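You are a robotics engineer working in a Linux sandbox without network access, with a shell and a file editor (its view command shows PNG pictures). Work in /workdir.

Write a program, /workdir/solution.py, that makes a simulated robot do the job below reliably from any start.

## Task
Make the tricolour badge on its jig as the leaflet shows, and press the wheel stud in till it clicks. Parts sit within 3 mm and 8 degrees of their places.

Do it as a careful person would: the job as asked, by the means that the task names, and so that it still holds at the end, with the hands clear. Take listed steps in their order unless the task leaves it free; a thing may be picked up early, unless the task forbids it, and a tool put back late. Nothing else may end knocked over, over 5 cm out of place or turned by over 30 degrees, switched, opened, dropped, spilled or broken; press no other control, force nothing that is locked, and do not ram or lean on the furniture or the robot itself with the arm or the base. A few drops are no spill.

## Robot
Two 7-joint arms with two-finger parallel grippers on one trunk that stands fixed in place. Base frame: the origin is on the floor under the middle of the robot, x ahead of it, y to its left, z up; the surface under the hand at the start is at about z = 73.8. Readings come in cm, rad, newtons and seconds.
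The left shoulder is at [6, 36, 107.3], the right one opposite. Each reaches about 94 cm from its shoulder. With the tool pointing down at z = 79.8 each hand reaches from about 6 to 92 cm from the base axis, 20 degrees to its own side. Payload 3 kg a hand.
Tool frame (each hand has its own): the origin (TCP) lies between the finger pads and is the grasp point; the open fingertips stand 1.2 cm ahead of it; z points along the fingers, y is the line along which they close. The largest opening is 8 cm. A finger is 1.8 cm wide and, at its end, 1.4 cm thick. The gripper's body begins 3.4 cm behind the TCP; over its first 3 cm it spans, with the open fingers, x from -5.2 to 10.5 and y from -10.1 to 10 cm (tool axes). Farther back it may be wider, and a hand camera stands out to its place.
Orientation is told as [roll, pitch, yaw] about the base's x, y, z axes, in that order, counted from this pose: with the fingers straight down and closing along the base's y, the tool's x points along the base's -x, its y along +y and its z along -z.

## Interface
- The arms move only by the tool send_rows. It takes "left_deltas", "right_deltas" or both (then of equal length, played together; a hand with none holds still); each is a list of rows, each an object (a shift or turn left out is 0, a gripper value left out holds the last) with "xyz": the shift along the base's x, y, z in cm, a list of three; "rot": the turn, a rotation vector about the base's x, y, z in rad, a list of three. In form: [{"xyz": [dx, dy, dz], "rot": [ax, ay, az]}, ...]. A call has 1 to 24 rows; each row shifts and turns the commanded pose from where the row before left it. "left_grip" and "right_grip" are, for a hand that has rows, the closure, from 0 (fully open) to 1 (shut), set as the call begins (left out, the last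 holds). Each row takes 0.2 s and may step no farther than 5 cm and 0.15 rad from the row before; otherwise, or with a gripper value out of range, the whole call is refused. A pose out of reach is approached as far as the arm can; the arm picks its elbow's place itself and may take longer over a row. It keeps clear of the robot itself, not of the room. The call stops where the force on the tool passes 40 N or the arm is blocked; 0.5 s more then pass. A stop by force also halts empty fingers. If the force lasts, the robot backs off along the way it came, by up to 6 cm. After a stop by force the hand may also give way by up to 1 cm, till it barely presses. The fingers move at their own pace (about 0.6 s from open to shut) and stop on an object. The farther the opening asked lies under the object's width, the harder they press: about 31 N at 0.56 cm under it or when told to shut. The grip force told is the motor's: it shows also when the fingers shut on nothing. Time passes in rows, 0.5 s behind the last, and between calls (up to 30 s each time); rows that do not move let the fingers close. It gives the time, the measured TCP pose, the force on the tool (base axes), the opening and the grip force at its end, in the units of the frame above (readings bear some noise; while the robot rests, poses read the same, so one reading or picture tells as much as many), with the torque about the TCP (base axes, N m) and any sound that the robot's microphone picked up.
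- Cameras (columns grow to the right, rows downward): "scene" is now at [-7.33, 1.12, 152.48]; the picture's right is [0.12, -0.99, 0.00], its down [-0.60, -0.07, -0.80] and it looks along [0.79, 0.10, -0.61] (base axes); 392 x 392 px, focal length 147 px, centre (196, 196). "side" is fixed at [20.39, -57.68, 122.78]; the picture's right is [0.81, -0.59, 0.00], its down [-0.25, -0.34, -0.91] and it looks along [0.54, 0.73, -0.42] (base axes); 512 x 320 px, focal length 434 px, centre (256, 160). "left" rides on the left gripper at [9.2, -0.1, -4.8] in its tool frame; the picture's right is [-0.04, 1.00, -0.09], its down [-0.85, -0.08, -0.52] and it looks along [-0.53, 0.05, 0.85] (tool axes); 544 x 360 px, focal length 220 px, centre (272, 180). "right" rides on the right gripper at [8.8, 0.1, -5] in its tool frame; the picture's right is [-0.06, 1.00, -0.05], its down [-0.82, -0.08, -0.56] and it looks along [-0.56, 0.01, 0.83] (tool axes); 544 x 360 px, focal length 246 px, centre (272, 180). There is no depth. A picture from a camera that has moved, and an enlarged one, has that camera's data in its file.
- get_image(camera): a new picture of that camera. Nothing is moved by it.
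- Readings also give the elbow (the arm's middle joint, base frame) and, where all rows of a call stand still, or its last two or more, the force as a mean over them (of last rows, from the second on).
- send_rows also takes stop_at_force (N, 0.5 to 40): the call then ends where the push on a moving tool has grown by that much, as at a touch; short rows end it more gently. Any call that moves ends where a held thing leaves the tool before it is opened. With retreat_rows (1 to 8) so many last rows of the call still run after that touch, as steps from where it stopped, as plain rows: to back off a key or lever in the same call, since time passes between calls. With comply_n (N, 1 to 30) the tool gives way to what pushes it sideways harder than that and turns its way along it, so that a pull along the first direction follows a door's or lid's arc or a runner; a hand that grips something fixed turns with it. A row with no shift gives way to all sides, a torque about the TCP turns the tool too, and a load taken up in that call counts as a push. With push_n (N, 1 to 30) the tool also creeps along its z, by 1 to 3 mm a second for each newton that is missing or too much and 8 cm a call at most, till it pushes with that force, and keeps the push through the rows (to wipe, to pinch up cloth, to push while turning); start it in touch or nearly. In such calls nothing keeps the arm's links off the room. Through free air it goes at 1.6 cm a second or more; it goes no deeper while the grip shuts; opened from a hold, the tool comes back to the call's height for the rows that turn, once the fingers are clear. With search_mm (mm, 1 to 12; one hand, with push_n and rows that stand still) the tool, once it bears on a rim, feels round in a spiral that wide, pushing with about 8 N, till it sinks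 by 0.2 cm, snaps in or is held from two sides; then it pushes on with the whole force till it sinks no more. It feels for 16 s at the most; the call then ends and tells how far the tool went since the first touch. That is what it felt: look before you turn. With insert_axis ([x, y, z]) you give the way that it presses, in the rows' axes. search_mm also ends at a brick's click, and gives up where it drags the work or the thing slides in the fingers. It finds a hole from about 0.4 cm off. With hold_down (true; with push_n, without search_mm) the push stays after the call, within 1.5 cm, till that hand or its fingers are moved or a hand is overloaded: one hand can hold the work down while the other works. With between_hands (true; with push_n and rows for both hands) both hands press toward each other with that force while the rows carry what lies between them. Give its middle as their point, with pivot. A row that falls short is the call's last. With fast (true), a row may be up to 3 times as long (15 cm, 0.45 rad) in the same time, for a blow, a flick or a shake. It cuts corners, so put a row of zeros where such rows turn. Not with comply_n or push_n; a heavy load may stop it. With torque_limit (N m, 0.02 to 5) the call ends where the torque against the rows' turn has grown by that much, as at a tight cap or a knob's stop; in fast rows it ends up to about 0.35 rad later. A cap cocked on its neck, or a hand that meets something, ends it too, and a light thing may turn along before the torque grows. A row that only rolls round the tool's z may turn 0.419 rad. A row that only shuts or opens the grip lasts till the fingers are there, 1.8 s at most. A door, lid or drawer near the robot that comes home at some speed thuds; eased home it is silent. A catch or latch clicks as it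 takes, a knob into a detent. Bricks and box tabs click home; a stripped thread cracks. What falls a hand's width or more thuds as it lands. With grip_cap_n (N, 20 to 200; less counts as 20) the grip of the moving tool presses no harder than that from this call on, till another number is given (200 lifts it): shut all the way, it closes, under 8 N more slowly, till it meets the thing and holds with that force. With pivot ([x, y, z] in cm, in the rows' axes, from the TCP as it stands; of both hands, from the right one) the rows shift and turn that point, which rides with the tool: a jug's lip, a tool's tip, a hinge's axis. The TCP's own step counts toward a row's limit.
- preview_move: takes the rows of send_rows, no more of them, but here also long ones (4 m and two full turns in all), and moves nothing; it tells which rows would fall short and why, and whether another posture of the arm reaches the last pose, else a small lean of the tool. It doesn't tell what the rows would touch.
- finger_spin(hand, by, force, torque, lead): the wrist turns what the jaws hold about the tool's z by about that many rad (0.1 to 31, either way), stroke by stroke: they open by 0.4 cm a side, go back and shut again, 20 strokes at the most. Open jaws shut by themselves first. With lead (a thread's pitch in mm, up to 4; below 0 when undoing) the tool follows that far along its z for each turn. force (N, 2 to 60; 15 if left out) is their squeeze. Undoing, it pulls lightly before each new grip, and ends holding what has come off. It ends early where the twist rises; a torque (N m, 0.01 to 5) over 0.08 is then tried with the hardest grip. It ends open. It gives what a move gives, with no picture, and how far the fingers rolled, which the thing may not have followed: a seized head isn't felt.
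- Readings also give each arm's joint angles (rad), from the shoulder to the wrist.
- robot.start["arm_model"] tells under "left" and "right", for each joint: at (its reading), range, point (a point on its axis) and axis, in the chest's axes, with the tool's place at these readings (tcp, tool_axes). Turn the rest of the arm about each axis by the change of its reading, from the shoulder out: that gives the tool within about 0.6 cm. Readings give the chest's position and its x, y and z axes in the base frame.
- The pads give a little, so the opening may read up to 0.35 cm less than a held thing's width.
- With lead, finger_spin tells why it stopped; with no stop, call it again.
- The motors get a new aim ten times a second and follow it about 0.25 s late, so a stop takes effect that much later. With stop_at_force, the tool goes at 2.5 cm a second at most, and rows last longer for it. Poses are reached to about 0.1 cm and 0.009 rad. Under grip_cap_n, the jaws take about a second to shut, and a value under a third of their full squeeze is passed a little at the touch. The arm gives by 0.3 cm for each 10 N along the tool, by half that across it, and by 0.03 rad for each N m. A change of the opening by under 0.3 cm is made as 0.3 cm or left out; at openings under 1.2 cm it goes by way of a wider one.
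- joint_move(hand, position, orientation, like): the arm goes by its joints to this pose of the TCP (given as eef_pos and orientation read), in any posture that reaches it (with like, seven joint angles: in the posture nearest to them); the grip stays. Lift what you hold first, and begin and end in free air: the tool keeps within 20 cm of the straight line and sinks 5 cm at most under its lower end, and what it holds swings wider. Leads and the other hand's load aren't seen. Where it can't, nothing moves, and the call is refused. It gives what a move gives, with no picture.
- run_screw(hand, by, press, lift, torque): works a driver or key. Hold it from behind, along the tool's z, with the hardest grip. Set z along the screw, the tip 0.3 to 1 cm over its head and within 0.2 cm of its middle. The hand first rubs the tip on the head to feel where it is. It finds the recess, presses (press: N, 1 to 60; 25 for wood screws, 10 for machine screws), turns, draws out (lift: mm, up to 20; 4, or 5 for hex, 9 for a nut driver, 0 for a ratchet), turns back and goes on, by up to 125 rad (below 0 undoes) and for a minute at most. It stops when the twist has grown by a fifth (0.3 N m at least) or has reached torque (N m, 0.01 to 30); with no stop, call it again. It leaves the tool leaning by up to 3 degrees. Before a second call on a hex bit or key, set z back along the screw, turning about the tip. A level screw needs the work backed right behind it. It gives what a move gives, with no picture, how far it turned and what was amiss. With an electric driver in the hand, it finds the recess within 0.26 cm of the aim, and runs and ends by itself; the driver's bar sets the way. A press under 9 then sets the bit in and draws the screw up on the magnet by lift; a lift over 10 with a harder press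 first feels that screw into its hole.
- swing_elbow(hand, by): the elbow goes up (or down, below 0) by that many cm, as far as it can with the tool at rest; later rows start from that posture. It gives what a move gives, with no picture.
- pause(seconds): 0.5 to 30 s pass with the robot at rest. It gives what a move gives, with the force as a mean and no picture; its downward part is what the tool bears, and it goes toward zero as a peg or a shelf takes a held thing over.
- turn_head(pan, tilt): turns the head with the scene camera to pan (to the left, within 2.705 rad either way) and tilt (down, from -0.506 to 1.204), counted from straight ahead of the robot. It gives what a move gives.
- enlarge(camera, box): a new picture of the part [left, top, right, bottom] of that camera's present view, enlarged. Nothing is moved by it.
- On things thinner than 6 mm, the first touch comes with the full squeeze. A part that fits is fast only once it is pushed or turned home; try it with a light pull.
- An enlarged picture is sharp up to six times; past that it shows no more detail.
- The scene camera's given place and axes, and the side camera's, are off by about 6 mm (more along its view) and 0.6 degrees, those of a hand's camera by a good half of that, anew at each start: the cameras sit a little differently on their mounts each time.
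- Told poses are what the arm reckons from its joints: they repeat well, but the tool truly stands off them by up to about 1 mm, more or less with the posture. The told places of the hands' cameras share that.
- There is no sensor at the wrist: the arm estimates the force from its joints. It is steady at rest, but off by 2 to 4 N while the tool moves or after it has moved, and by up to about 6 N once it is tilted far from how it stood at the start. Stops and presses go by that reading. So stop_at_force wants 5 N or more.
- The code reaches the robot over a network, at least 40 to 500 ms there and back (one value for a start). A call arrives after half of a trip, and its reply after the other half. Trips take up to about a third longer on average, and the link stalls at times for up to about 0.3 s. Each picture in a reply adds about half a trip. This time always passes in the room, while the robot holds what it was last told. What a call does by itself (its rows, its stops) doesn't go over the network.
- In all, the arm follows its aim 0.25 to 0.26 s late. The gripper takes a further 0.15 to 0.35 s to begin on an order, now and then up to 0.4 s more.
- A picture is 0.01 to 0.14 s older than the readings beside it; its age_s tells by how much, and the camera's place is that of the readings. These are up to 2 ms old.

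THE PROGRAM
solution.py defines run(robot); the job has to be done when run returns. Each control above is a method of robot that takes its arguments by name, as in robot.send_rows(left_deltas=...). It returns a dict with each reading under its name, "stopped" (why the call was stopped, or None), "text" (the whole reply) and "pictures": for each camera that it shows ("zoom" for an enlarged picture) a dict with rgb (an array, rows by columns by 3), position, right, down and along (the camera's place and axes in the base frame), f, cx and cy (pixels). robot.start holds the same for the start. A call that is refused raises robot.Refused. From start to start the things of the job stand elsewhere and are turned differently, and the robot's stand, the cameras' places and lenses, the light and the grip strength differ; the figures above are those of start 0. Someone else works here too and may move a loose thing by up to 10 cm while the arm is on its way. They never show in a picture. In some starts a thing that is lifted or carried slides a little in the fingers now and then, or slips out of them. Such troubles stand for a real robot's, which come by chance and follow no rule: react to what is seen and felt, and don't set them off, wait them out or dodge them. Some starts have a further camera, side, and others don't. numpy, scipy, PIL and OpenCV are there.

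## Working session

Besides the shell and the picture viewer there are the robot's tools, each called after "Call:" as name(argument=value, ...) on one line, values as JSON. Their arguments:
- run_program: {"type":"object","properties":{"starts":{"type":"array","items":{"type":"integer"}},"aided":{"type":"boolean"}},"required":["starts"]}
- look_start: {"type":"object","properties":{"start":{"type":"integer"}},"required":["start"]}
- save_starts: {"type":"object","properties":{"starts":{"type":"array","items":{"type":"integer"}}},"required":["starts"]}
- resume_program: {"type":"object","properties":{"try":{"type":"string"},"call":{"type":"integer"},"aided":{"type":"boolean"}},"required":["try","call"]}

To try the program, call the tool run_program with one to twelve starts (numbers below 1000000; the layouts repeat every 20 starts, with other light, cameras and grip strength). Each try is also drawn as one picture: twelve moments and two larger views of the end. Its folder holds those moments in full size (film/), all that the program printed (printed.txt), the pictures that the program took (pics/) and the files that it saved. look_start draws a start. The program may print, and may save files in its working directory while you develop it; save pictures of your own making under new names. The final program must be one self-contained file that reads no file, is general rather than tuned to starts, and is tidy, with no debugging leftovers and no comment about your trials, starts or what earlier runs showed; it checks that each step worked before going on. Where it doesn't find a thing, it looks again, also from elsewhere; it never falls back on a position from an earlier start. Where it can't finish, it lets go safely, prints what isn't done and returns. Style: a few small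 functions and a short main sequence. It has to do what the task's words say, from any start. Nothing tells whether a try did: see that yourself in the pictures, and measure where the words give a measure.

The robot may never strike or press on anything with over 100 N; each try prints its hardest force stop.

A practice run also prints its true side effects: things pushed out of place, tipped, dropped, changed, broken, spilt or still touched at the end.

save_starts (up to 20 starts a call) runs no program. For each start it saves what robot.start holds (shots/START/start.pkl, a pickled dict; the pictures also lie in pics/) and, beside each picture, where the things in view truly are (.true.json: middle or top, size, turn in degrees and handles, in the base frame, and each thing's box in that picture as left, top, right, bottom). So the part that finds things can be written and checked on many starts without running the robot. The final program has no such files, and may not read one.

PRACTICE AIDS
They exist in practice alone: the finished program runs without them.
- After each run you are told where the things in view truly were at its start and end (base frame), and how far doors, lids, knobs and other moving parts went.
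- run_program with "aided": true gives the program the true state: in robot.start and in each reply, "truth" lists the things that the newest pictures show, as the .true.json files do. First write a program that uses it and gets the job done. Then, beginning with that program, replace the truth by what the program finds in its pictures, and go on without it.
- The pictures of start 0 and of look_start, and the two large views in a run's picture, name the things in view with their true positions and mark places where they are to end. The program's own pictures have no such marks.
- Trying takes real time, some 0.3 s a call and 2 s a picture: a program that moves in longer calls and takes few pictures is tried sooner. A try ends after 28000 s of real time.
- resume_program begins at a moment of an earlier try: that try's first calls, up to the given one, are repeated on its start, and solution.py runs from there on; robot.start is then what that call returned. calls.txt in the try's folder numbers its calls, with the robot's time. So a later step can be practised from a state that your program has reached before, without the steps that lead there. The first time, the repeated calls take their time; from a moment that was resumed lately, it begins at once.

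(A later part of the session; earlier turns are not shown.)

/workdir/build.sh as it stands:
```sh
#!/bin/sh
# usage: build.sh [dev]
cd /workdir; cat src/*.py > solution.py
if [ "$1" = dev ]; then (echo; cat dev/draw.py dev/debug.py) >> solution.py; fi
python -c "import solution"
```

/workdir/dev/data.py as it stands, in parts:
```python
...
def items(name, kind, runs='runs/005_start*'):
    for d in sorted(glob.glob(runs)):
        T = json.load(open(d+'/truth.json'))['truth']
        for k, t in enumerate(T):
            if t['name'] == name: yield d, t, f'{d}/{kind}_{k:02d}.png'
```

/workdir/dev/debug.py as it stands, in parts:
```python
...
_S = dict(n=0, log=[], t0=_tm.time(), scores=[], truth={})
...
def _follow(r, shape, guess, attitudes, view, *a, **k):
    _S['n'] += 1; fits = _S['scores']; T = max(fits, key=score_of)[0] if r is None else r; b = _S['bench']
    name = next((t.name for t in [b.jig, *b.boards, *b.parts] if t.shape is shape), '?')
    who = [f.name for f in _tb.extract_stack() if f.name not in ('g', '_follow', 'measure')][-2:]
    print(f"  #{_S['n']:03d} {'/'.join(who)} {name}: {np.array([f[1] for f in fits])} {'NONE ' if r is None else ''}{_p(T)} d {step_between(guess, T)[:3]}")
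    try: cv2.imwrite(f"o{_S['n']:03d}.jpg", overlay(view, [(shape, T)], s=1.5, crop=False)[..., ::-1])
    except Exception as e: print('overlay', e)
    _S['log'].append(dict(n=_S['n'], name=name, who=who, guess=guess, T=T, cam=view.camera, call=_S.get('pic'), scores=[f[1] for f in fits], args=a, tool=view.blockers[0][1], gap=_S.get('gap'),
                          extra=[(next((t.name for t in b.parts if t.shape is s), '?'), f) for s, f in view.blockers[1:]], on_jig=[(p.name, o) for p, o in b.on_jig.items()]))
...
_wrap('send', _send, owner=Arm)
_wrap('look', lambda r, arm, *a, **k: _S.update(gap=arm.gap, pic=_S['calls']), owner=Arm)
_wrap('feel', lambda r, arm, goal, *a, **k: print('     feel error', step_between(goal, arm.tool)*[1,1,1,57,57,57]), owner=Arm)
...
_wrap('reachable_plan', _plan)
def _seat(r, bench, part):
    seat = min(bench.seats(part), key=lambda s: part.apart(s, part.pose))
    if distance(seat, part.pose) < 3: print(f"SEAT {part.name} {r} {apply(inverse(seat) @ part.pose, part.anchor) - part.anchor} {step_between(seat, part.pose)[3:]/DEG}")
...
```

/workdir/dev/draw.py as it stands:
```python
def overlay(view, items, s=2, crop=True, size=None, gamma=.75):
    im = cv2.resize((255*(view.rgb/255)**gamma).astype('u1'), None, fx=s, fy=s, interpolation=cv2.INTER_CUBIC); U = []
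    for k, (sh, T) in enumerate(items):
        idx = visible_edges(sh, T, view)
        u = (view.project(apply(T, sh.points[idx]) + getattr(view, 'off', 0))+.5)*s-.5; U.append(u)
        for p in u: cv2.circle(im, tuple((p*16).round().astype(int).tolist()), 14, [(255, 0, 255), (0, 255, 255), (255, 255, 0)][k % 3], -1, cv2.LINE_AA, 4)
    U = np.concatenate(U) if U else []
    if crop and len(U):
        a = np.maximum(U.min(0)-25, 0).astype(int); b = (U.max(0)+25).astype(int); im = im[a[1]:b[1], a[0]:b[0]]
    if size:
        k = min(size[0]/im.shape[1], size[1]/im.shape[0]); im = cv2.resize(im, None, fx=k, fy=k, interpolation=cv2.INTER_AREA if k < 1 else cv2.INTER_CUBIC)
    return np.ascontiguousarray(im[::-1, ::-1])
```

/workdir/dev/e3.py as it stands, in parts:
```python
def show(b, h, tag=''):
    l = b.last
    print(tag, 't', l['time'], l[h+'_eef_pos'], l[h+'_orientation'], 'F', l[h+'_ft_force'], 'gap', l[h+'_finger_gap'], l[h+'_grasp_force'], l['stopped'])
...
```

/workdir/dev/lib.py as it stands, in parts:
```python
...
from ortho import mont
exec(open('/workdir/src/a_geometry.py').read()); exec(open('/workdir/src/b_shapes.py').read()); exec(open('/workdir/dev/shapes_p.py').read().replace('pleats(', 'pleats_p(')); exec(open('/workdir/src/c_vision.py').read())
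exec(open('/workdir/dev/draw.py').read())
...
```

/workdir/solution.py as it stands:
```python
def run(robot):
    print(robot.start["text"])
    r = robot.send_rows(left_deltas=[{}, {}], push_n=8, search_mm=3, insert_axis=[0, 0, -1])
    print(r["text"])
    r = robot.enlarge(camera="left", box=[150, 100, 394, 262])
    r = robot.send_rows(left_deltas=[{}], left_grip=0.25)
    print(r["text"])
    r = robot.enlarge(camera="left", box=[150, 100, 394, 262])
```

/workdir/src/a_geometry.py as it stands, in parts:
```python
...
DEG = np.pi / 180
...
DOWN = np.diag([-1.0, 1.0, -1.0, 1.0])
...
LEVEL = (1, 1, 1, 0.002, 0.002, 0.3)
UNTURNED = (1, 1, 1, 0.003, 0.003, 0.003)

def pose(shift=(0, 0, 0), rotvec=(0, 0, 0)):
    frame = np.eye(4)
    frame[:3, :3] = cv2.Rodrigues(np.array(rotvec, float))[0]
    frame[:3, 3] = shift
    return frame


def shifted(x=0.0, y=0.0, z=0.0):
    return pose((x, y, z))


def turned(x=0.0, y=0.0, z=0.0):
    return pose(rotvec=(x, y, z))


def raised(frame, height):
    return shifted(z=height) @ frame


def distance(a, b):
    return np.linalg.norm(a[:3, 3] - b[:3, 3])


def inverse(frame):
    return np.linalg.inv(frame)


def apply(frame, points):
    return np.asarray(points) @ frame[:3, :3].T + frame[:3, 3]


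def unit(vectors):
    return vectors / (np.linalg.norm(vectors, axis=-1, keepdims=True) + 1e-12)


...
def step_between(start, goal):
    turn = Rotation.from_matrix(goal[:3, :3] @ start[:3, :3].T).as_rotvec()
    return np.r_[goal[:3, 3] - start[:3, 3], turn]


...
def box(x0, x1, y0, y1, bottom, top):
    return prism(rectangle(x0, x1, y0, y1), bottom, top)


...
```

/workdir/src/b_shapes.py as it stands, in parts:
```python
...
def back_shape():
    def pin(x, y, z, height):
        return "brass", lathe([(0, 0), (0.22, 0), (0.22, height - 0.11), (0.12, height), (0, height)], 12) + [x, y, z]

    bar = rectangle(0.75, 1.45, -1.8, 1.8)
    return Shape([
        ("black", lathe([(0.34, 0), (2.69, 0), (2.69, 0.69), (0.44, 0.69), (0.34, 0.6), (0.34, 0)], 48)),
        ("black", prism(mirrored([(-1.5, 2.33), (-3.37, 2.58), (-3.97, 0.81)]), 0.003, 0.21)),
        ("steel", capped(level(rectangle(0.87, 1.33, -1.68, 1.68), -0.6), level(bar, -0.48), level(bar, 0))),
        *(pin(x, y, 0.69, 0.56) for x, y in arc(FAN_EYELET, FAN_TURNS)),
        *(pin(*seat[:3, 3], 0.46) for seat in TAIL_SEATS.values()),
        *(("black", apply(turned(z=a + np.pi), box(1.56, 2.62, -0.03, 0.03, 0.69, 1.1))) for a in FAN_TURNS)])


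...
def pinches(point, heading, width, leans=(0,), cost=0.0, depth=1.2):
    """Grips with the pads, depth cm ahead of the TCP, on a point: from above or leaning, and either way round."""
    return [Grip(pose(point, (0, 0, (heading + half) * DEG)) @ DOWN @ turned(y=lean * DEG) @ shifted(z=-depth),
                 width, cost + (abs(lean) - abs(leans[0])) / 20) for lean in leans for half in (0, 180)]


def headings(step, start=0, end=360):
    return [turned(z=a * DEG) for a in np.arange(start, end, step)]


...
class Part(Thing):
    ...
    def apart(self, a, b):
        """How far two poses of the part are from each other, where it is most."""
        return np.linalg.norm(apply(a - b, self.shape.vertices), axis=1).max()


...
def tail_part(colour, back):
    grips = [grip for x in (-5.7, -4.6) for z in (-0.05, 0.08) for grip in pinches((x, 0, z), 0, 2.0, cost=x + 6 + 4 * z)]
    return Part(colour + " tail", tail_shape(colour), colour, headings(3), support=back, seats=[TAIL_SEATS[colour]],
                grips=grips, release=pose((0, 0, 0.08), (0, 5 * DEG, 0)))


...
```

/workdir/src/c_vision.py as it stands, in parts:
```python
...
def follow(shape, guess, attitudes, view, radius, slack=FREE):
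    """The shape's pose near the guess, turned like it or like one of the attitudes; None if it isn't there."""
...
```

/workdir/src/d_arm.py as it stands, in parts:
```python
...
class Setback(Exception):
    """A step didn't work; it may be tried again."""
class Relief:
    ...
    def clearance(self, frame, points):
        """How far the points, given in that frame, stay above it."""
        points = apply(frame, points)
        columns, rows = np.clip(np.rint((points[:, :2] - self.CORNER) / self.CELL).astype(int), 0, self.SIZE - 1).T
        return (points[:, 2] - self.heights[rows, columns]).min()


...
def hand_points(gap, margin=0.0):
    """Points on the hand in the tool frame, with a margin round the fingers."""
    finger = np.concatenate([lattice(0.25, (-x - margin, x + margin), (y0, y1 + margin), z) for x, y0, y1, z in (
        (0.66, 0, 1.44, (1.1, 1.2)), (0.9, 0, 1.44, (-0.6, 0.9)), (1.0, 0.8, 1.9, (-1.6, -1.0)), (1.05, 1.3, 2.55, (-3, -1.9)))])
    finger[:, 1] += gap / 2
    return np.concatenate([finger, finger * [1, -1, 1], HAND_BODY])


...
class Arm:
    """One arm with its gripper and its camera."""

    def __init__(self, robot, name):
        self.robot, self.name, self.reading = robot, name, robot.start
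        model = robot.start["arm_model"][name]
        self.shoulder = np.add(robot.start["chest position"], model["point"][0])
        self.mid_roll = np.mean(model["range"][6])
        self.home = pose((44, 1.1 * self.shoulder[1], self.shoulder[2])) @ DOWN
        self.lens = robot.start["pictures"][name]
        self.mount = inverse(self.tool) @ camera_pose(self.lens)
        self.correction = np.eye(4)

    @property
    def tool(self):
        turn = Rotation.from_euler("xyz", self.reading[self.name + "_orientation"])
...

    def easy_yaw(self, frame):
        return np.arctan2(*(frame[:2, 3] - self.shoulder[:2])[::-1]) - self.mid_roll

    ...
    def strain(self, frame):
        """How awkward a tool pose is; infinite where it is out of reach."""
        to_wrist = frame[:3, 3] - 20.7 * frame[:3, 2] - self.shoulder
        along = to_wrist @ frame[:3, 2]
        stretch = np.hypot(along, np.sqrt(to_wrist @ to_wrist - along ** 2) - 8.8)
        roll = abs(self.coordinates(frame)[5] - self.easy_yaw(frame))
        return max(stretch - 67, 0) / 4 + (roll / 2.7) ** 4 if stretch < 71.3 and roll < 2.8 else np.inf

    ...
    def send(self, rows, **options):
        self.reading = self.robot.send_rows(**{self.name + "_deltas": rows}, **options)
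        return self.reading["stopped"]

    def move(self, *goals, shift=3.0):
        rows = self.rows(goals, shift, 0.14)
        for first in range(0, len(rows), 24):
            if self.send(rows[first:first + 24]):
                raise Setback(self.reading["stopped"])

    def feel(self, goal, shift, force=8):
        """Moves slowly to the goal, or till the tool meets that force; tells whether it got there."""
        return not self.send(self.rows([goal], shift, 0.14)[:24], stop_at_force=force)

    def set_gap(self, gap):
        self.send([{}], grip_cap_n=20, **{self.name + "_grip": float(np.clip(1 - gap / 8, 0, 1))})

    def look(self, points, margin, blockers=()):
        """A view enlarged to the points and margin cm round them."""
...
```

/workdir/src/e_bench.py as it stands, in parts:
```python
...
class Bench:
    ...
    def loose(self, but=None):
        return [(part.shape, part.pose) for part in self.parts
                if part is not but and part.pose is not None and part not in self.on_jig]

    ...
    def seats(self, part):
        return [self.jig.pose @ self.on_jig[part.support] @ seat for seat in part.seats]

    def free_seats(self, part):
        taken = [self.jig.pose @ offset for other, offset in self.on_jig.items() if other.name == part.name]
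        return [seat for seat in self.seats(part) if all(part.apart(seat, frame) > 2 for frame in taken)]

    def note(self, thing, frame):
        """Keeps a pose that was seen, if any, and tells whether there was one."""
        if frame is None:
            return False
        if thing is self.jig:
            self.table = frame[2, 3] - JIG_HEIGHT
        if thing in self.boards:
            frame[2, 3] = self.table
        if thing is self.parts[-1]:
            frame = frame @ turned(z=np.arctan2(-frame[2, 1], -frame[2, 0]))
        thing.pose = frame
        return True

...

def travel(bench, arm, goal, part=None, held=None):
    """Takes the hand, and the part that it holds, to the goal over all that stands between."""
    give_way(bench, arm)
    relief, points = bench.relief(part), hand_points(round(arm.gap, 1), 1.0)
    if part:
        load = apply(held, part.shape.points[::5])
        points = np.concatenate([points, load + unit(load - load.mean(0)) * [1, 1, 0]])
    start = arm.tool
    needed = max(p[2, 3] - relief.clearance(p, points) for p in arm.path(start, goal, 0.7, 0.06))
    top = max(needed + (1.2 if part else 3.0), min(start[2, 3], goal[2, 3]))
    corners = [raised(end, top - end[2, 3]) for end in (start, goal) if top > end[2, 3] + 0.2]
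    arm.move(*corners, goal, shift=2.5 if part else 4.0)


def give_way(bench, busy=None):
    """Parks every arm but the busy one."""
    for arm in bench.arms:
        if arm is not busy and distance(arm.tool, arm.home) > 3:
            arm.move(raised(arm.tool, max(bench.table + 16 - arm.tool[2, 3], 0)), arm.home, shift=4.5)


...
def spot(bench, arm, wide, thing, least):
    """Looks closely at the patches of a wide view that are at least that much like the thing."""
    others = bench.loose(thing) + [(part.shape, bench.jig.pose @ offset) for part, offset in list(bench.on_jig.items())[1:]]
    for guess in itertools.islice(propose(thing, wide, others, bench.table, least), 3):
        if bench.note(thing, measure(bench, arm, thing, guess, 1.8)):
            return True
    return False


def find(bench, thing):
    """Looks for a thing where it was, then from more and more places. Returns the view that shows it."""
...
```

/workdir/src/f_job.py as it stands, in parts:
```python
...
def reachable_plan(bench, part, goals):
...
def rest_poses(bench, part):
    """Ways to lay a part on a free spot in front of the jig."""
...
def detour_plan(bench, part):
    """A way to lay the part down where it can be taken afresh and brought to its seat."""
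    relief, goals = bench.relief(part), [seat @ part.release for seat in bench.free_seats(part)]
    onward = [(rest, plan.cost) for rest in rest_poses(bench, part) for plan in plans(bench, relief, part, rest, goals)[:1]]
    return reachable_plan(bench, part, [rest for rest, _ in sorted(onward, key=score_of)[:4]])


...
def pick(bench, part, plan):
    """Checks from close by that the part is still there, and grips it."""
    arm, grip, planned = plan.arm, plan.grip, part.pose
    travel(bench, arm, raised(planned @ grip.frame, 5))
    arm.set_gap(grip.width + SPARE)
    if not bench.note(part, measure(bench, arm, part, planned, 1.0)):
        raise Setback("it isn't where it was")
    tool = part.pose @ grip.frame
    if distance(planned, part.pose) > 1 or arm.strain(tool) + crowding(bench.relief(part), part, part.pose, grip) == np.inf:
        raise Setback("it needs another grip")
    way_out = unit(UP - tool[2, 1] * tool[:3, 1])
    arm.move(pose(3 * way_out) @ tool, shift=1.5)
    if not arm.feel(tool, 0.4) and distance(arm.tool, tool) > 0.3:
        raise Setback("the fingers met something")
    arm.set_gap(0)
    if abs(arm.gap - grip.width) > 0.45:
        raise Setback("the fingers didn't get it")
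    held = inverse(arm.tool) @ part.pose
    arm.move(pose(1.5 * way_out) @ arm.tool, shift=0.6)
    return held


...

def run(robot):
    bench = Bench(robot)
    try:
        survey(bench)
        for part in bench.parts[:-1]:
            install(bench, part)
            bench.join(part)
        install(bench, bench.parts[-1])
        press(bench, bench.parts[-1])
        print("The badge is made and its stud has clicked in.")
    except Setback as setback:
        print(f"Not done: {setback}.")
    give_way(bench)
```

```bash
cd /workdir && python - <<'E'
s=open('src/d_arm.py').read()
s=s.replace('''        self.correction = np.eye(4)

    @property''','''        self.correction = np.eye(4)
        self.load, self.held = None, None

    @property''')
s=s.replace('''    """One arm with its gripper and its camera."""''','''    """One arm with its gripper and its camera. Its load is the part in its fingers, at held in the tool frame."""''')
s=s.replace('''    def easy_yaw(''','''    def carrying_to(self, frame):
        """The tool pose that brings the load to that pose."""
        return frame @ inverse(self.held)

    def easy_yaw(''')
s=s.replace('''    def set_gap(''','''    def ease_in(self):
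        self.send([{}, {}], push_n=7, search_mm=3, insert_axis=[0, 0, -1])

    def set_gap(''')
open('src/d_arm.py','w').write(s)

s=open('src/e_bench.py').read()
a=s.index('def travel('); b=s.index('    start = arm.tool')
s=s[:a]+'''def travel(bench, arm, goal):
    """Takes the hand and its load to the goal, over all that stands between."""
    give_way(bench, arm)
    part = arm.load
    relief, points = bench.relief(part), hand_points(round(arm.gap, 1), 1.0)
    if part:
        load = apply(arm.held, part.shape.points[::5])
        points = np.concatenate([points, load + unit(load - load.mean(0)) * [1, 1, 0]])
'''+s[b:]
s=s.replace('''        if frame is None:
            return False
''','''        twins = [part.pose for part in self.parts if part.name == thing.name and part is not thing and part.pose is not None]
        if frame is None or any(thing.apart(frame, twin) < 1 for twin in twins):
            return False
''')
s=s.replace('''            self.table = frame[2, 3] - JIG_HEIGHT
''','''            self.table = frame[2, 3] - JIG_HEIGHT
            for part, offset in self.on_jig.items():
                part.pose = frame @ offset
''')
s=s.replace('''        taken = [self.jig.pose @ offset for other, offset in self.on_jig.items() if other.name == part.name]
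''','''        taken = [other.pose for other in self.on_jig if other.name == part.name]
''')
s=s.replace('''    others = bench.loose(thing) + [(part.shape, bench.jig.pose @ offset) for part, offset in list(bench.on_jig.items())[1:]]
''','''    others = [(part.shape, part.pose) for part in bench.parts if part is not thing and part.pose is not None]
''')
open('src/e_bench.py','w').write(s)

s=open('src/f_job.py').read()
a=s.index('    held = inverse(arm.tool) @ part.pose\n')
s=s[:a]+'''    arm.load, arm.held = part, inverse(arm.tool) @ part.pose
    arm.move(pose(1.5 * way_out) @ arm.tool, shift=0.6)


def look_at_jig(bench, arm, part):
    hub = apply(bench.jig.pose, box(-5, 4, -4, 4, 0, 2).reshape(-1, 3))
    return arm.look(np.r_[hub, apply(part.pose, part.shape.vertices)], 0.5)


def check_jig(bench, view, part):
    view.blockers.append((part.shape, part.pose))
    seen = follow(bench.jig.shape, bench.jig.pose, bench.jig.attitudes, view, 1.0, NEARLY_LEVEL)
    view.blockers.pop()
    if not bench.note(bench.jig, seen):
        raise Setback("the jig isn't where it was")


def check_hold(bench, arm, with_jig):
    """Measures how the load sits in the fingers and, in the same picture, where the jig is."""
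    part = arm.load
    part.pose = arm.tool @ arm.held
    view = look_at_jig(bench, arm, part) if with_jig else arm.look(apply(part.pose, part.shape.vertices), 0.6)
    swung = [arm.tool @ turned(y=a * DEG) @ arm.held for a in range(-60, 61, 4)]
    if not bench.note(part, follow(part.shape, part.pose, [pose(-frame[:3, 3]) @ frame for frame in swung], view, 1.0)):
        raise Setback("it doesn't show in the fingers")
    arm.held = inverse(arm.tool) @ part.pose
    if with_jig and view.eye[2] > bench.seats(part)[0][2, 3] + 4:
        check_jig(bench, view, part)


def line_up(bench, arm, goal):
    """Brings the load just above its goal, which is given in the jig's frame, measuring both as it nears."""
    def tool_at(height):
        return arm.carrying_to(raised(bench.jig.pose @ goal, height))

    part = arm.load
    eye_height = (tool_at(0) @ arm.mount)[2, 3] - bench.seats(part)[0][2, 3]
    travel(bench, arm, tool_at(max(2.5, 5.5 - eye_height)))
    for _ in range(5):
        check_hold(bench, arm, True)
        if part.apart(part.pose, tool_at(part.entry + 0.3) @ arm.held) < 0.25:
            return arm.move(tool_at(part.entry - 0.1), shift=0.3)
        arm.move(tool_at(part.entry + 1.0), tool_at(part.entry + 0.3), shift=1.0)
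    raise Setback("it keeps shifting")


def insert(bench, arm, goal):
    """Lowers the load onto its pin or into its hole. New tries vary the distance from the camera, which is seen worst."""
    part, goal = arm.load, inverse(bench.jig.pose) @ goal
    away = unit((goal @ inverse(arm.held))[:3, 0] * [-1, -1, 0])
    for offset in (0, 0.13, -0.13, 0.26, -0.26):
        line_up(bench, arm, pose(offset * away) @ goal)
        aim = bench.jig.pose @ pose(offset * away) @ goal
        tool = arm.carrying_to(aim)
        if not arm.feel(tool, 0.12) and distance(arm.tool, tool) > 0.12:
            arm.ease_in()
        check_hold(bench, arm, True)
        if apply(part.pose - bench.jig.pose @ goal, part.anchor)[2] < 0.2:
            return
    raise Setback("it doesn't go in")


def lay_down(bench, arm, goal):
    travel(bench, arm, raised(arm.carrying_to(goal), 2))
    arm.feel(arm.carrying_to(goal), 0.2)


def let_go(arm):
    if arm.load:
        arm.load.pose, arm.load = arm.tool @ arm.held, None
    arm.set_gap(arm.gap + 0.6)
    arm.move(raised(arm.tool, 1.2), raised(arm.tool, 5), shift=0.8)


def on_seat(bench, arm, part):
    """Looks whether the part lies on a seat; the stud may still stand proud of it."""
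    arm.move(raised(arm.tool, max(part.pose[2, 3] + 7 - (arm.tool @ arm.mount)[2, 3], 0)))
    view = look_at_jig(bench, arm, part)
    guess = min(bench.free_seats(part), key=lambda seat: part.apart(seat, part.pose))
    if not bench.note(part, follow(part.shape, guess, part.attitudes, view, 1.0)):
        raise Setback("it isn't where it was put")
    check_jig(bench, view, part)
    seat = min(bench.free_seats(part), key=lambda seat: part.apart(seat, part.pose))
    miss, ray = apply(part.pose - seat, part.anchor), unit(apply(seat, part.anchor) - view.eye)
    x, y, z = miss - ray * np.clip(miss @ ray, -0.2, 0.2)
    turn = step_between(seat, part.pose)[3:] / DEG
    if part is bench.parts[-1]:
        return np.hypot(x, y) < 0.4 and z < 1.7 and np.hypot(*turn[:2]) < 10
    return np.hypot(x, y) < 0.2 and abs(z) < 0.15 and np.hypot(*turn[:2]) < 3 and abs(turn[2]) < 8


def move_part(bench, part):
    """Takes a part to its seat, or else to a spot from which that can be done. Tells whether it is seated."""
    direct = reachable_plan(bench, part, [seat @ part.release for seat in bench.free_seats(part)])
    plan = direct or detour_plan(bench, part)
    if not plan:
        raise Setback("no hand can get at it")
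    pick(bench, part, plan)
    (insert if direct else lay_down)(bench, plan.arm, plan.goal)
    let_go(plan.arm)
    return direct and on_seat(bench, plan.arm, part)


def free_hands(bench):
    """Lays down what is still held, and takes the hands off the work."""
    for arm in bench.arms:
        if arm.load and arm.gap > 0.2:
            rests = rest_poses(bench, arm.load)
            lay_down(bench, arm, min(rests, key=lambda rest: np.linalg.norm(step_between(arm.tool, arm.carrying_to(rest))[3:])))
        if arm.tool[2, 3] < bench.table + 16:
            let_go(arm)


def install(bench, part):
    lost = part.pose is None
    for _ in range(8):
        try:
            if lost:
                find(bench, part)
            lost = False
            if move_part(bench, part):
                return
        except Setback as setback:
            print(f"{part.name}: {setback}; trying again")
            lost = True
            free_hands(bench)
    raise Setback(f"the {part.name} isn't in its place")


def press(bench, stud):
    """Presses the stud with the shut fingertips till it clicks."""
    for force in (28, 34, 38):
        tools = [pose(apply(stud.pose, (0, 0, 0.8))) @ turn @ DOWN @ shifted(z=-1.2) for turn in headings(30)]
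        relief = bench.relief(stud)
        arm, tool = min(((arm, tool) for arm in bench.arms for tool in tools if relief.clearance(tool, hand_points(0)) > 0.5),
                        key=lambda option: option[0].strain(option[1]))
        travel(bench, arm, raised(tool, 3))
        arm.set_gap(0)
        arm.move(raised(tool, 0.4), shift=1.0)
        arm.feel(raised(tool, bench.seats(stud)[0][2, 3] - stud.pose[2, 3] - 1.3), 0.15, force)
        clicked = "click" in arm.reading["text"]
        arm.move(raised(tool, 4), shift=1.0)
        if on_seat(bench, arm, stud) and clicked and stud.pose[2, 3] < bench.seats(stud)[0][2, 3] + 0.2:
            return
    raise Setback("the stud hasn't clicked in")


'''+s[s.index('def run(robot)'):]
open('src/f_job.py','w').write(s)
s=open('src/a_geometry.py').read()
s=s.replace("UNTURNED =","NEARLY_LEVEL = (1, 1, 1, 0.005, 0.005, 0.3)\nUNTURNED =")
open('src/a_geometry.py','w').write(s)
s=open('dev/debug.py').read()
s=s.replace("def _seat(r, bench, part):","def _seat(r, bench, arm, part):")
s=s.replace("_S.update(gap=arm.gap, pic=_S['calls'])","_S.update(gap=arm.gap, pic=_S['calls'], look=_S.get('look', 0)+1, arm=arm.name)").replace("call=_S.get('pic'),","call=_S.get('pic'), look=_S.get('look'), arm=_S.get('arm'),")
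open('dev/debug.py','w').write(s)
E
grep -n "is self.parts\[-1\]" -A2 src/e_bench.py
```

```text
43:        if thing is self.parts[-1]:
44-            frame = frame @ turned(z=np.arctan2(-frame[2, 1], -frame[2, 0]))
45-        thing.pose = frame
```

```bash
cd /workdir && python - <<'E'
s=open('src/e_bench.py').read()
s=s.replace('''            frame = frame @ turned(z=np.arctan2(-frame[2, 1], -frame[2, 0]))
''','''            x, y, _ = (-UP if thing.pose is None or abs(frame[2, 2]) < 0.7 else thing.pose[:3, 0]) @ frame[:3, :3]
            frame = frame @ turned(z=np.arctan2(y, x))
''')
open('src/e_bench.py','w').write(s)
s=open('src/b_shapes.py').read()
s=s.replace('''    grips = [grip for x in (-5.7, -4.6) for z in (-0.05, 0.08) for grip in pinches((x, 0, z), 0, 2.0, cost=x + 6 + 4 * z)]
''','''    grips = [grip for x in (-5.7, -4.6, -9.0) for z in (-0.05, 0.08)
             for grip in pinches((x, 0, z), 0, 2.0, cost=abs(x + 5.7) + 4 * z)]
''')
s=s.replace("(2.69, 0), (2.69, 0.69)","(2.7, 0), (2.7, 0.69)")
open('src/b_shapes.py','w').write(s)
E
./build.sh dev
```

```text
(no output)
```

Call:
run_program(starts=[21,22], aided=true)

```text
start 21: the program ran to its end; ended at 275 s after 192 calls; force stops 0; side effects: none; picture: runs/008_start21/film.png
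truly, at the start (base frame, cm): badge back middle [75.0, 15.2, 76.5], turned -134.0 degrees; badge tail middle [59.7, 17.3, 76.6], turned -98.0 degrees; badge tail middle [61.0, 22.5, 76.6], turned -93.0 degrees; badge tail middle [60.8, 27.1, 76.6], turned 75.0 degrees; pleated fan middle [58.0, -11.2, 76.8], turned -96.0 degrees; pleated fan middle [64.8, -11.8, 76.8], turned -96.0 degrees; pleated fan middle [71.5, -12.5, 76.8], turned -96.0 degrees; large rosette middle [53.5, -23.9, 76.1], turned -59.0 degrees; small rosette middle [65.4, -21.6, 76.6], turned 120.0 degrees; wheel stud middle [70.0, -28.0, 75.4], turned 159.0 degrees; rosette board middle [64.4, -16.6, 76.5], turned -96.0 degrees; tail board middle [65.1, 21.4, 75.5], turned -97.0 degrees; badge jig middle [64.0, 3.0, 76.8], turned -103.0 degrees; white t-shirt middle [66.6, -54.8, 78.5], its own corners (two of the hem, then the upper outer ends) [[67.0, -48.6, 75.2], [67.0, -54.9, 75.2], [56.9, -58.0, 75.1], [74.7, -50.5, 75.1]], the middle of its top edge [65.6, -63.8, 75.4], 19% lying open; laundry tray middle [66.0, -54.6, 77.4], turned -94.0 degrees
truly, at the end (base frame, cm): badge back middle [68.5, 2.0, 78.4], turned -104.0 degrees; badge tail middle [62.5, 6.6, 78.5], turned -118.0 degrees; badge tail middle [61.2, 3.7, 78.5], turned -104.0 degrees; badge tail middle [61.0, 0.7, 78.5], turned -90.0 degrees; pleated fan middle [58.0, -11.2, 76.8], turned -96.0 degrees; pleated fan middle [64.8, -11.8, 76.8], turned -96.0 degrees; pleated fan middle [71.5, -12.5, 76.8], turned -96.0 degrees; large rosette middle [53.5, -23.9, 76.1], turned -59.0 degrees; small rosette middle [65.4, -21.6, 76.6], turned 120.0 degrees; wheel stud middle [70.0, -28.0, 75.4], turned 159.0 degrees; white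 t-shirt middle [66.6, -54.8, 78.5], its own corners (two of the hem, then the upper outer ends) [[67.0, -48.6, 75.2], [67.0, -54.9, 75.2], [56.9, -58.0, 75.1], [74.7, -50.5, 75.1]], the middle of its top edge [65.6, -63.8, 75.4], 19% lying open; laundry tray middle [66.0, -54.6, 77.4], turned -94.0 degrees; tail board middle [65.1, 21.4, 75.5], turned -97.0 degrees; rosette board middle [64.4, -16.6, 76.5], turned -96.0 degrees
7.02 84.68] F [-0.3, 0.7, 1.5] gap 3.7  
  #067 install/find orange tail: [0.76] [66.54  4.18 78.44] tilt 7.4 yaw -28.4 d [ 0.   -0.13  0.02]
PLAN [162] orange tail left cost 6.14 grip [-9.    0.    1.28] w 2.0 c 3.62 pick [58.69  8.6  79.65 -0.12  0.06 -0.5 ] place [58.78  8.6  80.5   0.04  0.08 -0.5 ] real 253
     [164] t=244.2 left 1 rows {'grip_cap_n': 20, 'left_grip': 0.625} -> [58.75  8.59 84.67] F [-0.3, 0.9, 1.1] gap 3.0  
  #068 move_part/pick orange tail: [0.84] [66.54  4.31 78.41] tilt 0.2 yaw -28.1 d [-0.    0.13 -0.03]
orange tail: it needs another grip; trying again
     [166] t=245.8 left 1 rows {'grip_cap_n': 20, 'left_grip': 0.55} -> [58.75  8.59 84.67] F [-0.4, 1.0, 1.0] gap 3.59  
  #069 install/find orange tail: [0.76] [66.55  4.19 78.46] tilt 7.3 yaw -28.3 d [ 0.01 -0.12  0.06]
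PLAN [171] orange tail left cost 6.14 grip [-9.    0.    1.28] w 2.0 c 3.62 pick [58.7   8.6  79.68 -0.11  0.06 -0.49] place [58.78  8.6  80.5   0.04  0.08 -0.5 ] real 260
     [173] t=254.0 left 1 rows {'grip_cap_n': 20, 'left_grip': 0.625} -> [58.67  8.49 84.66] F [-0.8, 1.8, -0.8] gap 3.0  
  #070 move_part/pick orange tail: [0.84] [66.57  4.31 78.43] tilt 0.2 yaw -28.1 d [ 0.01  0.12 -0.03]
orange tail: it needs another grip; trying again
     [175] t=255.4 left 1 rows {'grip_cap_n': 20, 'left_grip': 0.55} -> [58.67  8.49 84.67] F [-0.7, 1.8, -0.8] gap 3.59  
  #071 install/find orange tail: [0.73] [66.62  4.19 78.39] tilt 7.0 yaw -28.4 d [ 0.05 -0.12 -0.05]
PLAN none orange tail
PLAN none orange tail
orange tail: no hand can get at it; trying again
  #072 install/find orange tail: [0.72] [66.61  4.2  78.35] tilt 6.3 yaw -28.4 d [-0.    0.02 -0.03]
PLAN none orange tail
PLAN none orange tail
orange tail: no hand can get at it; trying again
  #073 install/find orange tail: [0.78] [66.56  4.2  78.45] tilt 7.4 yaw -28.3 d [-0.06 -0.    0.1 ]
PLAN [186] orange tail left cost 6.14 grip [-9.    0.    1.28] w 2.0 c 3.62 pick [58.71  8.62 79.66 -0.12  0.06 -0.5 ] place [58.78  8.6  80.5   0.04  0.08 -0.5 ] real 270
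     [188] t=268.1 left 1 rows {'grip_cap_n': 20, 'left_grip': 0.625} -> [58.65  8.63 84.72] F [-0.3, 1.3, 1.0] gap 3.0  
  #074 move_part/pick orange tail: [0.84] [66.52  4.3  78.42] tilt 0.2 yaw -28.1 d [-0.03  0.11 -0.03]
orange tail: it needs another grip; trying again
     [190] t=269.8 left 1 rows {'grip_cap_n': 20, 'left_grip': 0.55} -> [58.65  8.64 84.72] F [-0.3, 1.2, 1.0] gap 3.59  
Not done: the orange tail isn't in its place.
real 276 cpu 39

start 22: the program ran to its end; ended at 243 s after 195 calls; force stops 0; side effects: none; picture: runs/008_start22/film.png
truly, at the start (base frame, cm): badge back middle [83.3, 26.1, 74.4], turned -84.0 degrees; badge tail middle [67.1, 12.0, 75.3], turned 97.0 degrees; badge tail middle [67.0, 21.8, 75.3], turned -92.0 degrees; badge tail middle [67.0, 16.9, 75.3], turned -81.0 degrees; pleated fan middle [66.6, -15.8, 75.5], turned -96.0 degrees; pleated fan middle [73.4, -16.5, 75.5], turned -96.0 degrees; pleated fan middle [80.1, -17.3, 75.5], turned -136.0 degrees; large rosette middle [62.2, -29.3, 74.9], turned -127.0 degrees; small rosette middle [73.9, -26.2, 75.3], turned -96.0 degrees; wheel stud middle [62.2, -18.7, 74.5], turned -147.0 degrees; tail board middle [71.7, 16.9, 74.2], turned -90.0 degrees; rosette board middle [73.0, -21.3, 75.2], turned -96.0 degrees; badge jig middle [70.7, -0.5, 75.5], turned -96.0 degrees
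truly, at the end (base frame, cm): badge back middle [75.1, -0.7, 77.2], turned -96.0 degrees; badge tail middle [67.1, 12.0, 75.3], turned 97.0 degrees; badge tail middle [67.7, 0.1, 77.5], turned -98.0 degrees; badge tail middle [67.9, -3.0, 77.2], turned -82.0 degrees; pleated fan middle [66.6, -15.8, 75.5], turned -96.0 degrees; pleated fan middle [73.4, -16.5, 75.5], turned -96.0 degrees; pleated fan middle [80.1, -17.3, 75.5], turned -136.0 degrees; large rosette middle [62.2, -29.3, 74.9], turned -127.0 degrees; small rosette middle [73.9, -26.2, 75.3], turned -96.0 degrees; wheel stud middle [62.2, -18.7, 74.5], turned -147.0 degrees
24] F [-1.4, -2.0, 1.8] gap 1.91  
     feel error [ 0.05 -0.04  0.03  0.12  0.03 -0.14]
  #085 insert/check_hold white tail: [0.88] [72.61 -0.51 77.62] tilt 2.2 yaw -7.3 d [ 0.02 -0.03  0.48]
  #086 check_hold/check_jig jig: [0.61] [75.9  -0.94 76.74] tilt 0.3 yaw -6.1 d [-0.01 -0.04  0.02]
  #087 line_up/check_hold white tail: [0.85] [72.22 -0.32 79.6 ] tilt 5.7 yaw -6.9 d [-0.07  0.07 -0.06]
  #088 check_hold/check_jig jig: [0.57] [75.77 -0.86 76.77] tilt 0.3 yaw -5.8 d [-0.13  0.08  0.03]
  #089 line_up/check_hold white tail: [0.91] [72.22 -0.43 78.28] tilt 4.8 yaw -6.8 d [ 0.03 -0.05  0.01]
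  #090 check_hold/check_jig jig: [0.57] [75.87 -0.92 76.71] tilt 0.3 yaw -6.0 d [ 0.09 -0.06 -0.06]
     [175] t=223.3 left 7 rows {'stop_at_force': 8} -> [63.52  0.64 79.25] F [-0.2, -2.1, -0.2] gap 1.91  
     feel error [ 0.05 -0.02  0.01  0.07  0.05 -0.15]
  #091 insert/check_hold white tail: [0.9] [72.34 -0.43 77.15] tilt 5.2 yaw -7.1 d [0.03 0.02 0.03]
  #092 check_hold/check_jig jig: [0.59] [75.88 -0.89 76.73] tilt 0.3 yaw -6.0 d [0.01 0.03 0.02]
     [177] t=224.7 left 1 rows {'grip_cap_n': 20, 'left_grip': 0.68625} -> [63.51  0.64 79.25] F [-0.2, -2.2, -0.1] gap 2.51  
  #093 move_part/on_seat white tail: [0.78] [72.55 -0.5  77.15] tilt 18.0 yaw -7.4 d [ 0.15 -0.1   0.1 ]
  #094 on_seat/check_jig jig: [0.54 0.54] [75.83 -0.84 76.75] tilt 0.2 yaw -5.6 d [-0.05  0.06  0.02]
SEAT white tail False [ 0.22 -0.11  0.09] [17.58 -2.96 -0.64]
PLAN none white tail
PLAN none white tail
white tail: no hand can get at it; trying again
     [181] t=230.7 left 1 rows {'grip_cap_n': 20, 'left_grip': 0.6112500000000001} -> [63.47  0.64 84.26] F [0.3, -2.4, 0.3] gap 3.1  
  #095 install/find white tail: [0.84] [72.45 -0.46 77.22] tilt 19.1 yaw -7.5 d [-0.1   0.04  0.07]
PLAN none white tail
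PLAN none white tail
white tail: no hand can get at it; trying again
  #096 install/find white tail: [0.85] [72.45 -0.44 77.24] tilt 19.4 yaw -7.5 d [-0.    0.02  0.02]
PLAN none white tail
PLAN none white tail
white tail: no hand can get at it; trying again
  #097 install/find white tail: [0.85] [72.46 -0.44 77.26] tilt 19.7 yaw -7.5 d [0.02 0.   0.02]
PLAN none white tail
PLAN none white tail
white tail: no hand can get at it; trying again
  #098 install/find white tail: [0.85] [72.46 -0.44 77.27] tilt 19.7 yaw -7.5 d [-0.   -0.    0.02]
PLAN none white tail
PLAN none white tail
white tail: no hand can get at it; trying again
Not done: the white tail isn't in its place.
real 273 cpu 27
```

```bash
cd /workdir && cat > dev/show.sh <<'E'
#!/bin/sh
# usage: show.sh run from to
grep -v "grip_cap_n" /workdir/runs/$1/printed.txt | sed -e "s/{'stop_at_force': \([0-9]*\)}/f\1/" -e 's/stopped in row \([0-9]*\).*/row \1/' -e 's/  */ /g' -e 's/check_hold\///' | sed -n "$2,$3p" | cut -c1-190
E
chmod +x dev/show.sh; dev/show.sh 008_start21 20 105
```

```text
PLAN [31] back left cost 1.67 grip [-0.3 -0.06 1.21] w 5.36 c 1.45 pick [75.4 14.69 77.17 -0.17 0.19 -0.57] place [68.72 1.62 79.34 -0.01 -0.26 -0.03] real 45
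 #017 move_part/pick back: [0.66] [75.22 14.7 76.04] tilt 23.6 yaw -49.2 d [0.07 0.2 0.08]
 [36] t=52.2 left 8 rows f8 -> [75.44 14.86 77.28] F [-0.4, 0.5, 1.0] gap 6.51 
 feel error [-0.02 -0.03 0.03 -0. 0.4 -0.03]
 #018 line_up/check_hold back: [0.6] [69.06 1.66 80.64] tilt 0.3 yaw -14.2 d [-0. -0.01 -0.01]
 #019 check_jig jig: [0.64] [69.1 1.76 78.1 ] tilt 0.2 yaw -14.4 d [0.07 0.15 0.05]
 #020 line_up/check_hold back: [0.61] [69.07 1.75 79.33] tilt 0.2 yaw -14.3 d [-0.02 0.01 0.01]
 #021 check_jig jig: [0.65] [69.11 1.75 78.07] tilt 0.3 yaw -14.0 d [ 0.01 -0.01 -0.02]
 [44] t=64.7 left 7 rows f8 -> [68.91 1.67 79.85] F [-2.4, 0.4, 6.0] gap 5.22 
 feel error [ 0.1 -0.04 0.46 0.06 -0.25 -0.03]
 #022 insert/check_hold back: [0.59] [69.23 1.67 78.61] tilt 4.8 yaw -14.6 d [ 0.01 -0.03 0. ]
 #023 check_jig jig: [0.56] [69.07 1.76 78.1 ] tilt 0.3 yaw -13.5 d [-0.04 0.02 0.02]
 #024 line_up/check_hold back: [0.63] [69.18 1.8 80.23] tilt 1.0 yaw -13.9 d [0.06 0.01 0.03]
 #025 check_jig jig: [0.73] [69.11 1.77 78.06] tilt 0.4 yaw -13.5 d [ 0.04 0. -0.03]
 #026 line_up/check_hold back: [0.64] [69.25 1.78 79.26] tilt 0.6 yaw -13.4 d [-0.07 -0. -0.03]
 #027 check_jig jig: [0.73] [69.09 1.77 78.05] tilt 0.4 yaw -13.4 d [-0.02 0. -0.01]
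 [51] t=72.2 left 7 rows f8 -> [69.04 1.67 79.95] F [-0.1, 0.6, 2.4] gap 5.22 STOP row 7
 feel error [-0.01 -0.04 0.55 -0.14 -0.02 0.02]
 [52] t=81.7 left 2 rows {'push_n': 7, 'search_mm': 3, 'insert_axis': [0, 0, -1]} -> [68.85 1.77 79.3 ] F [-0.1, 1.9, 0.8] gap 5.18 STOP row 2
 #028 insert/check_hold back: [0.62] [68.99 1.82 78.14] tilt 0.2 yaw -14.0 d [-0.02 -0.02 0.11]
 #029 check_jig jig: [0.76] [69.14 1.78 78.09] tilt 0.4 yaw -13.3 d [0.05 0.02 0.04]
 #030 move_part/on_seat back: [0.59] [68.97 1.81 78.14] tilt 0.3 yaw -14.0 d [-0.17 0.03 0.05]
 #031 on_seat/check_jig jig: [0.66] [69.05 1.77 78.06] tilt 0.4 yaw -13.5 d [-0.09 -0.01 -0.02]
SEAT back True [-0.09 0.02 0.07] [ 0.03 -0.13 -0.57]
 preview left hand would fall short: row 3, 4, 5, 6, 7 (row 3: joint 7 at its end (1 is at the shoulder); short by 1.9 cm and 0.209 rad; another posture of the arm reaches the last pose)
 preview left hand would fall short: row 3, 4, 5, 6, 7 (row 3: joint 7 at its end (1 is at the shoulder); short by 1.9 cm and 0.209 rad; another posture of the arm reaches the last pose)
 preview left hand would fall short: row 3, 4, 5, 6, 7 (row 3: joint 7 at its end (1 is at the shoulder); short by 2.1 cm and 0.227 rad; another posture of the arm reaches the last pose)
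 preview left hand would fall short: row 3, 4, 5, 6, 7 (row 3: joint 7 at its end (1 is at the shoulder); short by 2.1 cm and 0.227 rad; another posture of the arm reaches the last pose)
PLAN none green tail
PLAN [62] green tail left cost 2.16 grip [-4.6 0. 1.15] w 2.0 c 0.90 pick [60.57 26.96 77.86 -0.01 0.01 -0.27] place [44.04 0.09 75.87 0. -0. -2.09] real 93
 #032 move_part/pick green tail: [0.77] [56.25 28.29 76.47] tilt 0.1 yaw 164.6 d [ 0.12 0.13 -0.27]
 [67] t=96.5 left 8 rows f8 -> [60.72 27.03 77.64] F [-0.4, 2.1, 1.1] gap 3.0 
 feel error [ 0.04 -0.04 0.02 -0.2 0.06 -0.06]
 [71] t=106.4 left 10 rows f8 -> [44.06 0.1 75.84] F [-1.1, 0.1, 2.3] gap 1.89 
 feel error [-0.03 0.06 0.01 0.29 0.06 -0.15]
PLAN [74] green tail left cost 0.03 grip [-5.7 0. 1.15] w 2.0 c -0.20 pick [43.46 -0.8 75.88 0.01 0. 1.04] place [60.1 0.69 80.09 0. 0.09 -0. ] real 112
 #033 move_part/pick green tail: [0.74] [46.37 4.01 74.65] tilt 0.1 yaw 59.4 d [ 0.04 -0.12 -0.1 ]
green tail: it needs another grip; trying again
 #034 install/find green tail: [0.79] [46.42 4.14 74.79] tilt 0.1 yaw 59.9 d [0.05 0.13 0.13]
PLAN [85] green tail left cost 0.03 grip [-5.7 0. 1.15] w 2.0 c -0.20 pick [43.57 -0.79 75.95 -0. 0. 1.05] place [60.1 0.69 80.09 0. 0.09 -0. ] real 126
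 #035 move_part/pick green tail: [0.72] [46.38 4.03 74.67] tilt 0.2 yaw 59.4 d [-0.04 -0.11 -0.11]
 [90] t=139.9 left 8 rows f8 -> [43.43 -0.88 75.82] F [0.1, 0.2, 1.7] gap 3.0 
 feel error [-0.05 -0. -0.01 -0.25 0.17 0.02]
 #036 line_up/check_hold green tail: [0.67] [65.69 0.75 80.85] tilt 5.0 yaw -0.3 d [ 0.02 0.08 -0.06]
 #037 check_jig jig: [0.56] [69.1 1.73 77.99] tilt 0.3 yaw -13.7 d [ 0.04 -0.04 -0.07]
 #038 line_up/check_hold green tail: [0.65] [65.72 0.58 79.54] tilt 5.3 yaw -0.6 d [-0.01 -0.03 0.01]
 #039 check_jig jig: [0.55] [69.1 1.71 78.01] tilt 0.4 yaw -13.7 d [ 0.01 -0.02 0.02]
 [98] t=152.1 left 7 rows f8 -> [60.07 0.6 80.09] F [0.2, 0.0, 1.9] gap 1.92 
 feel error [-0.05 -0.04 0.02 -0.1 0.11 0.28]
 #040 insert/check_hold green tail: [0.69] [65.65 0.6 78.41] tilt 5.2 yaw -0.1 d [-0.01 -0.02 0.01]
 #041 check_jig jig: [0.52 0.52] [69.13 1.71 78.01] tilt 0.4 yaw -13.8 d [ 0.03 -0. -0. ]
 #042 move_part/on_seat green tail: [0.77] [65.69 0.61 78.31] tilt 1.3 yaw -0.1 d [-0.05 -0.03 0.01]
 #043 on_seat/check_jig jig: [0.56] [69.07 1.7 78.02] tilt 0.4 yaw -13.8 d [-0.07 -0.01 0.01]
SEAT green tail True [ 0.01 -0.02 -0.01] [0.7 0.93 0.22]
PLAN [104] white tail left cost -0.16 grip [-5.7 0. 1.15] w 2.0 c -0.20 pick [59.88 22.68 77.83 -0.21 0.04 -0.05] place [60.28 3.97 80.06 0.02 0.09 -0.25] real 160
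 #044 move_part/pick white tail: [0.82] [65.66 22.22 76.49] tilt 0.2 yaw -3.2 d [ 0.14 0.09 -0.05]
 [109] t=166.7 left 8 rows f8 -> [59.97 22.54 77.59] F [-0.6, 0.3, 0.3] gap 3.0 
 feel error [ 0. -0. -0.04 0.04 0.12 -0.2 ]
 #045 line_up/check_hold white tail: [0.71] [65.36 2.5 80.99] tilt 4.8 yaw -15.3 d [-0.34 -0.07 0.12]
 #046 check_jig jig: [0.49 0.5 ] [69.04 1.73 78.04] tilt 0.4 yaw -13.6 d [-0.03 0.03 0.01]
 #047 line_up/check_hold white tail: [0.82] [65.93 2.58 79.45] tilt 6.0 yaw -14.2 d [ 0.28 0. -0.18]
 #048 check_jig jig: [0.5 0.49] [69.07 1.71 78.01] tilt 0.5 yaw -13.6 d [ 0.03 -0.02 -0.03]
 #049 line_up/check_hold white tail: [0.84] [65.69 2.59 79.55] tilt 5.4 yaw -14.2 d [-0.01 0.01 0.04]
 #050 check_jig jig: [0.49 0.49] [69.06 1.7 78.04] tilt 0.5 yaw -13.7 d [-0.01 -0.01 0.03]
 [119] t=184.6 left 7 rows f8 -> [60.3 3.94 80.17] F [-0.3, 1.1, -0.6] gap 1.89 
 feel error [0. 0.01 0.12 0.01 0.04 0.02]
 #051 insert/check_hold white tail: [0.82] [65.65 2.59 78.56] tilt 5.2 yaw -14.1 d [-0.02 -0.02 0.03]
 #052 check_jig jig: [0.51 0.51] [69.06 1.7 78.06] tilt 0.4 yaw -13.7 d [ 0. -0.01 0.03]
 #053 move_part/on_seat white tail: [0.82] [65.59 2.54 78.49] tilt 0.7 yaw -14.3 d [-0.08 -0.04 0.12]
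 #054 on_seat/check_jig jig: [0.54 0.55] [69.05 1.68 78.06] tilt 0.3 yaw -13.7 d [-0.01 -0.02 -0.01]
SEAT white tail True [-0.06 -0.05 0.13] [-0.19 0.51 -0. ]
PLAN [125] orange tail left cost 0.40 grip [-5.7 0. 1.28] w 2.0 c 0.32 pick [58.69 17.4 77.84 -0.07 0.04 -0.14] place [61.7 6.91 80.23 0.04 0.08 -0.49] real 204
 #055 move_part/pick orange tail: [0.78] [64.31 16.57 76.49] tilt 0.4 yaw -8.1 d [0.02 0.06 0.08]
 [130] t=200.2 left 8 rows f8 -> [58.65 17.39 77.78] F [-0.6, 1.6, -0.3] gap 3.0 
 feel error [-0.02 0.01 0.01 -0.22 -0.11 0.17]
 #056 line_up/check_hold orange tail: [0.73] [66.69 4.28 80.89] tilt 5.4 yaw -28.2 d [ 0.05 -0.08 -0.13]
 #057 check_jig jig: [0.45 0.45] [69. 1.71 78.03] tilt 0.4 yaw -13.6 d [-0.05 0.03 -0.03]
 #058 line_up/check_hold orange tail: [0.75] [66.49 4.35 79.51] tilt 5.6 yaw -28.6 d [-0.02 0.08 0.01]
 #059 check_jig jig: [0.45 0.45] [69.04 1.74 78.03] tilt 0.2 yaw -14.1 d [ 0.04 0.03 -0.01]
 [138] t=213.6 left 6 rows f8 -> [61.65 7.03 80.26] F [-0.9, 0.4, 0.4] gap 1.92 
 feel error [-0.01 -0.01 -0. -0.18 -0.16 0.05]
 #060 insert/check_hold orange tail: [0.73] [66.55 4.31 78.47] tilt 4.7 yaw -28.7 d [-0.04 -0.04 0.06]
 #061 check_jig jig: [0.47 0.47] [69.03 1.72 78.05] tilt 0.2 yaw -14.0 d [-0. -0.02 0.03]
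 #062 move_part/on_seat orange tail: [0.76] [66.56 4.29 78.41] tilt 4.0 yaw -28.0 d [-0.03 -0.04 0.08]
 #063 on_seat/check_jig jig: [0.5 0.5] [68.98 1.73 78.08] tilt 0.5 yaw -14.1 d [-0.05 0.01 0.03]
SEAT orange tail False [ 0.04 -0.03 0.05] [-2.8 2.32 0.64]
```

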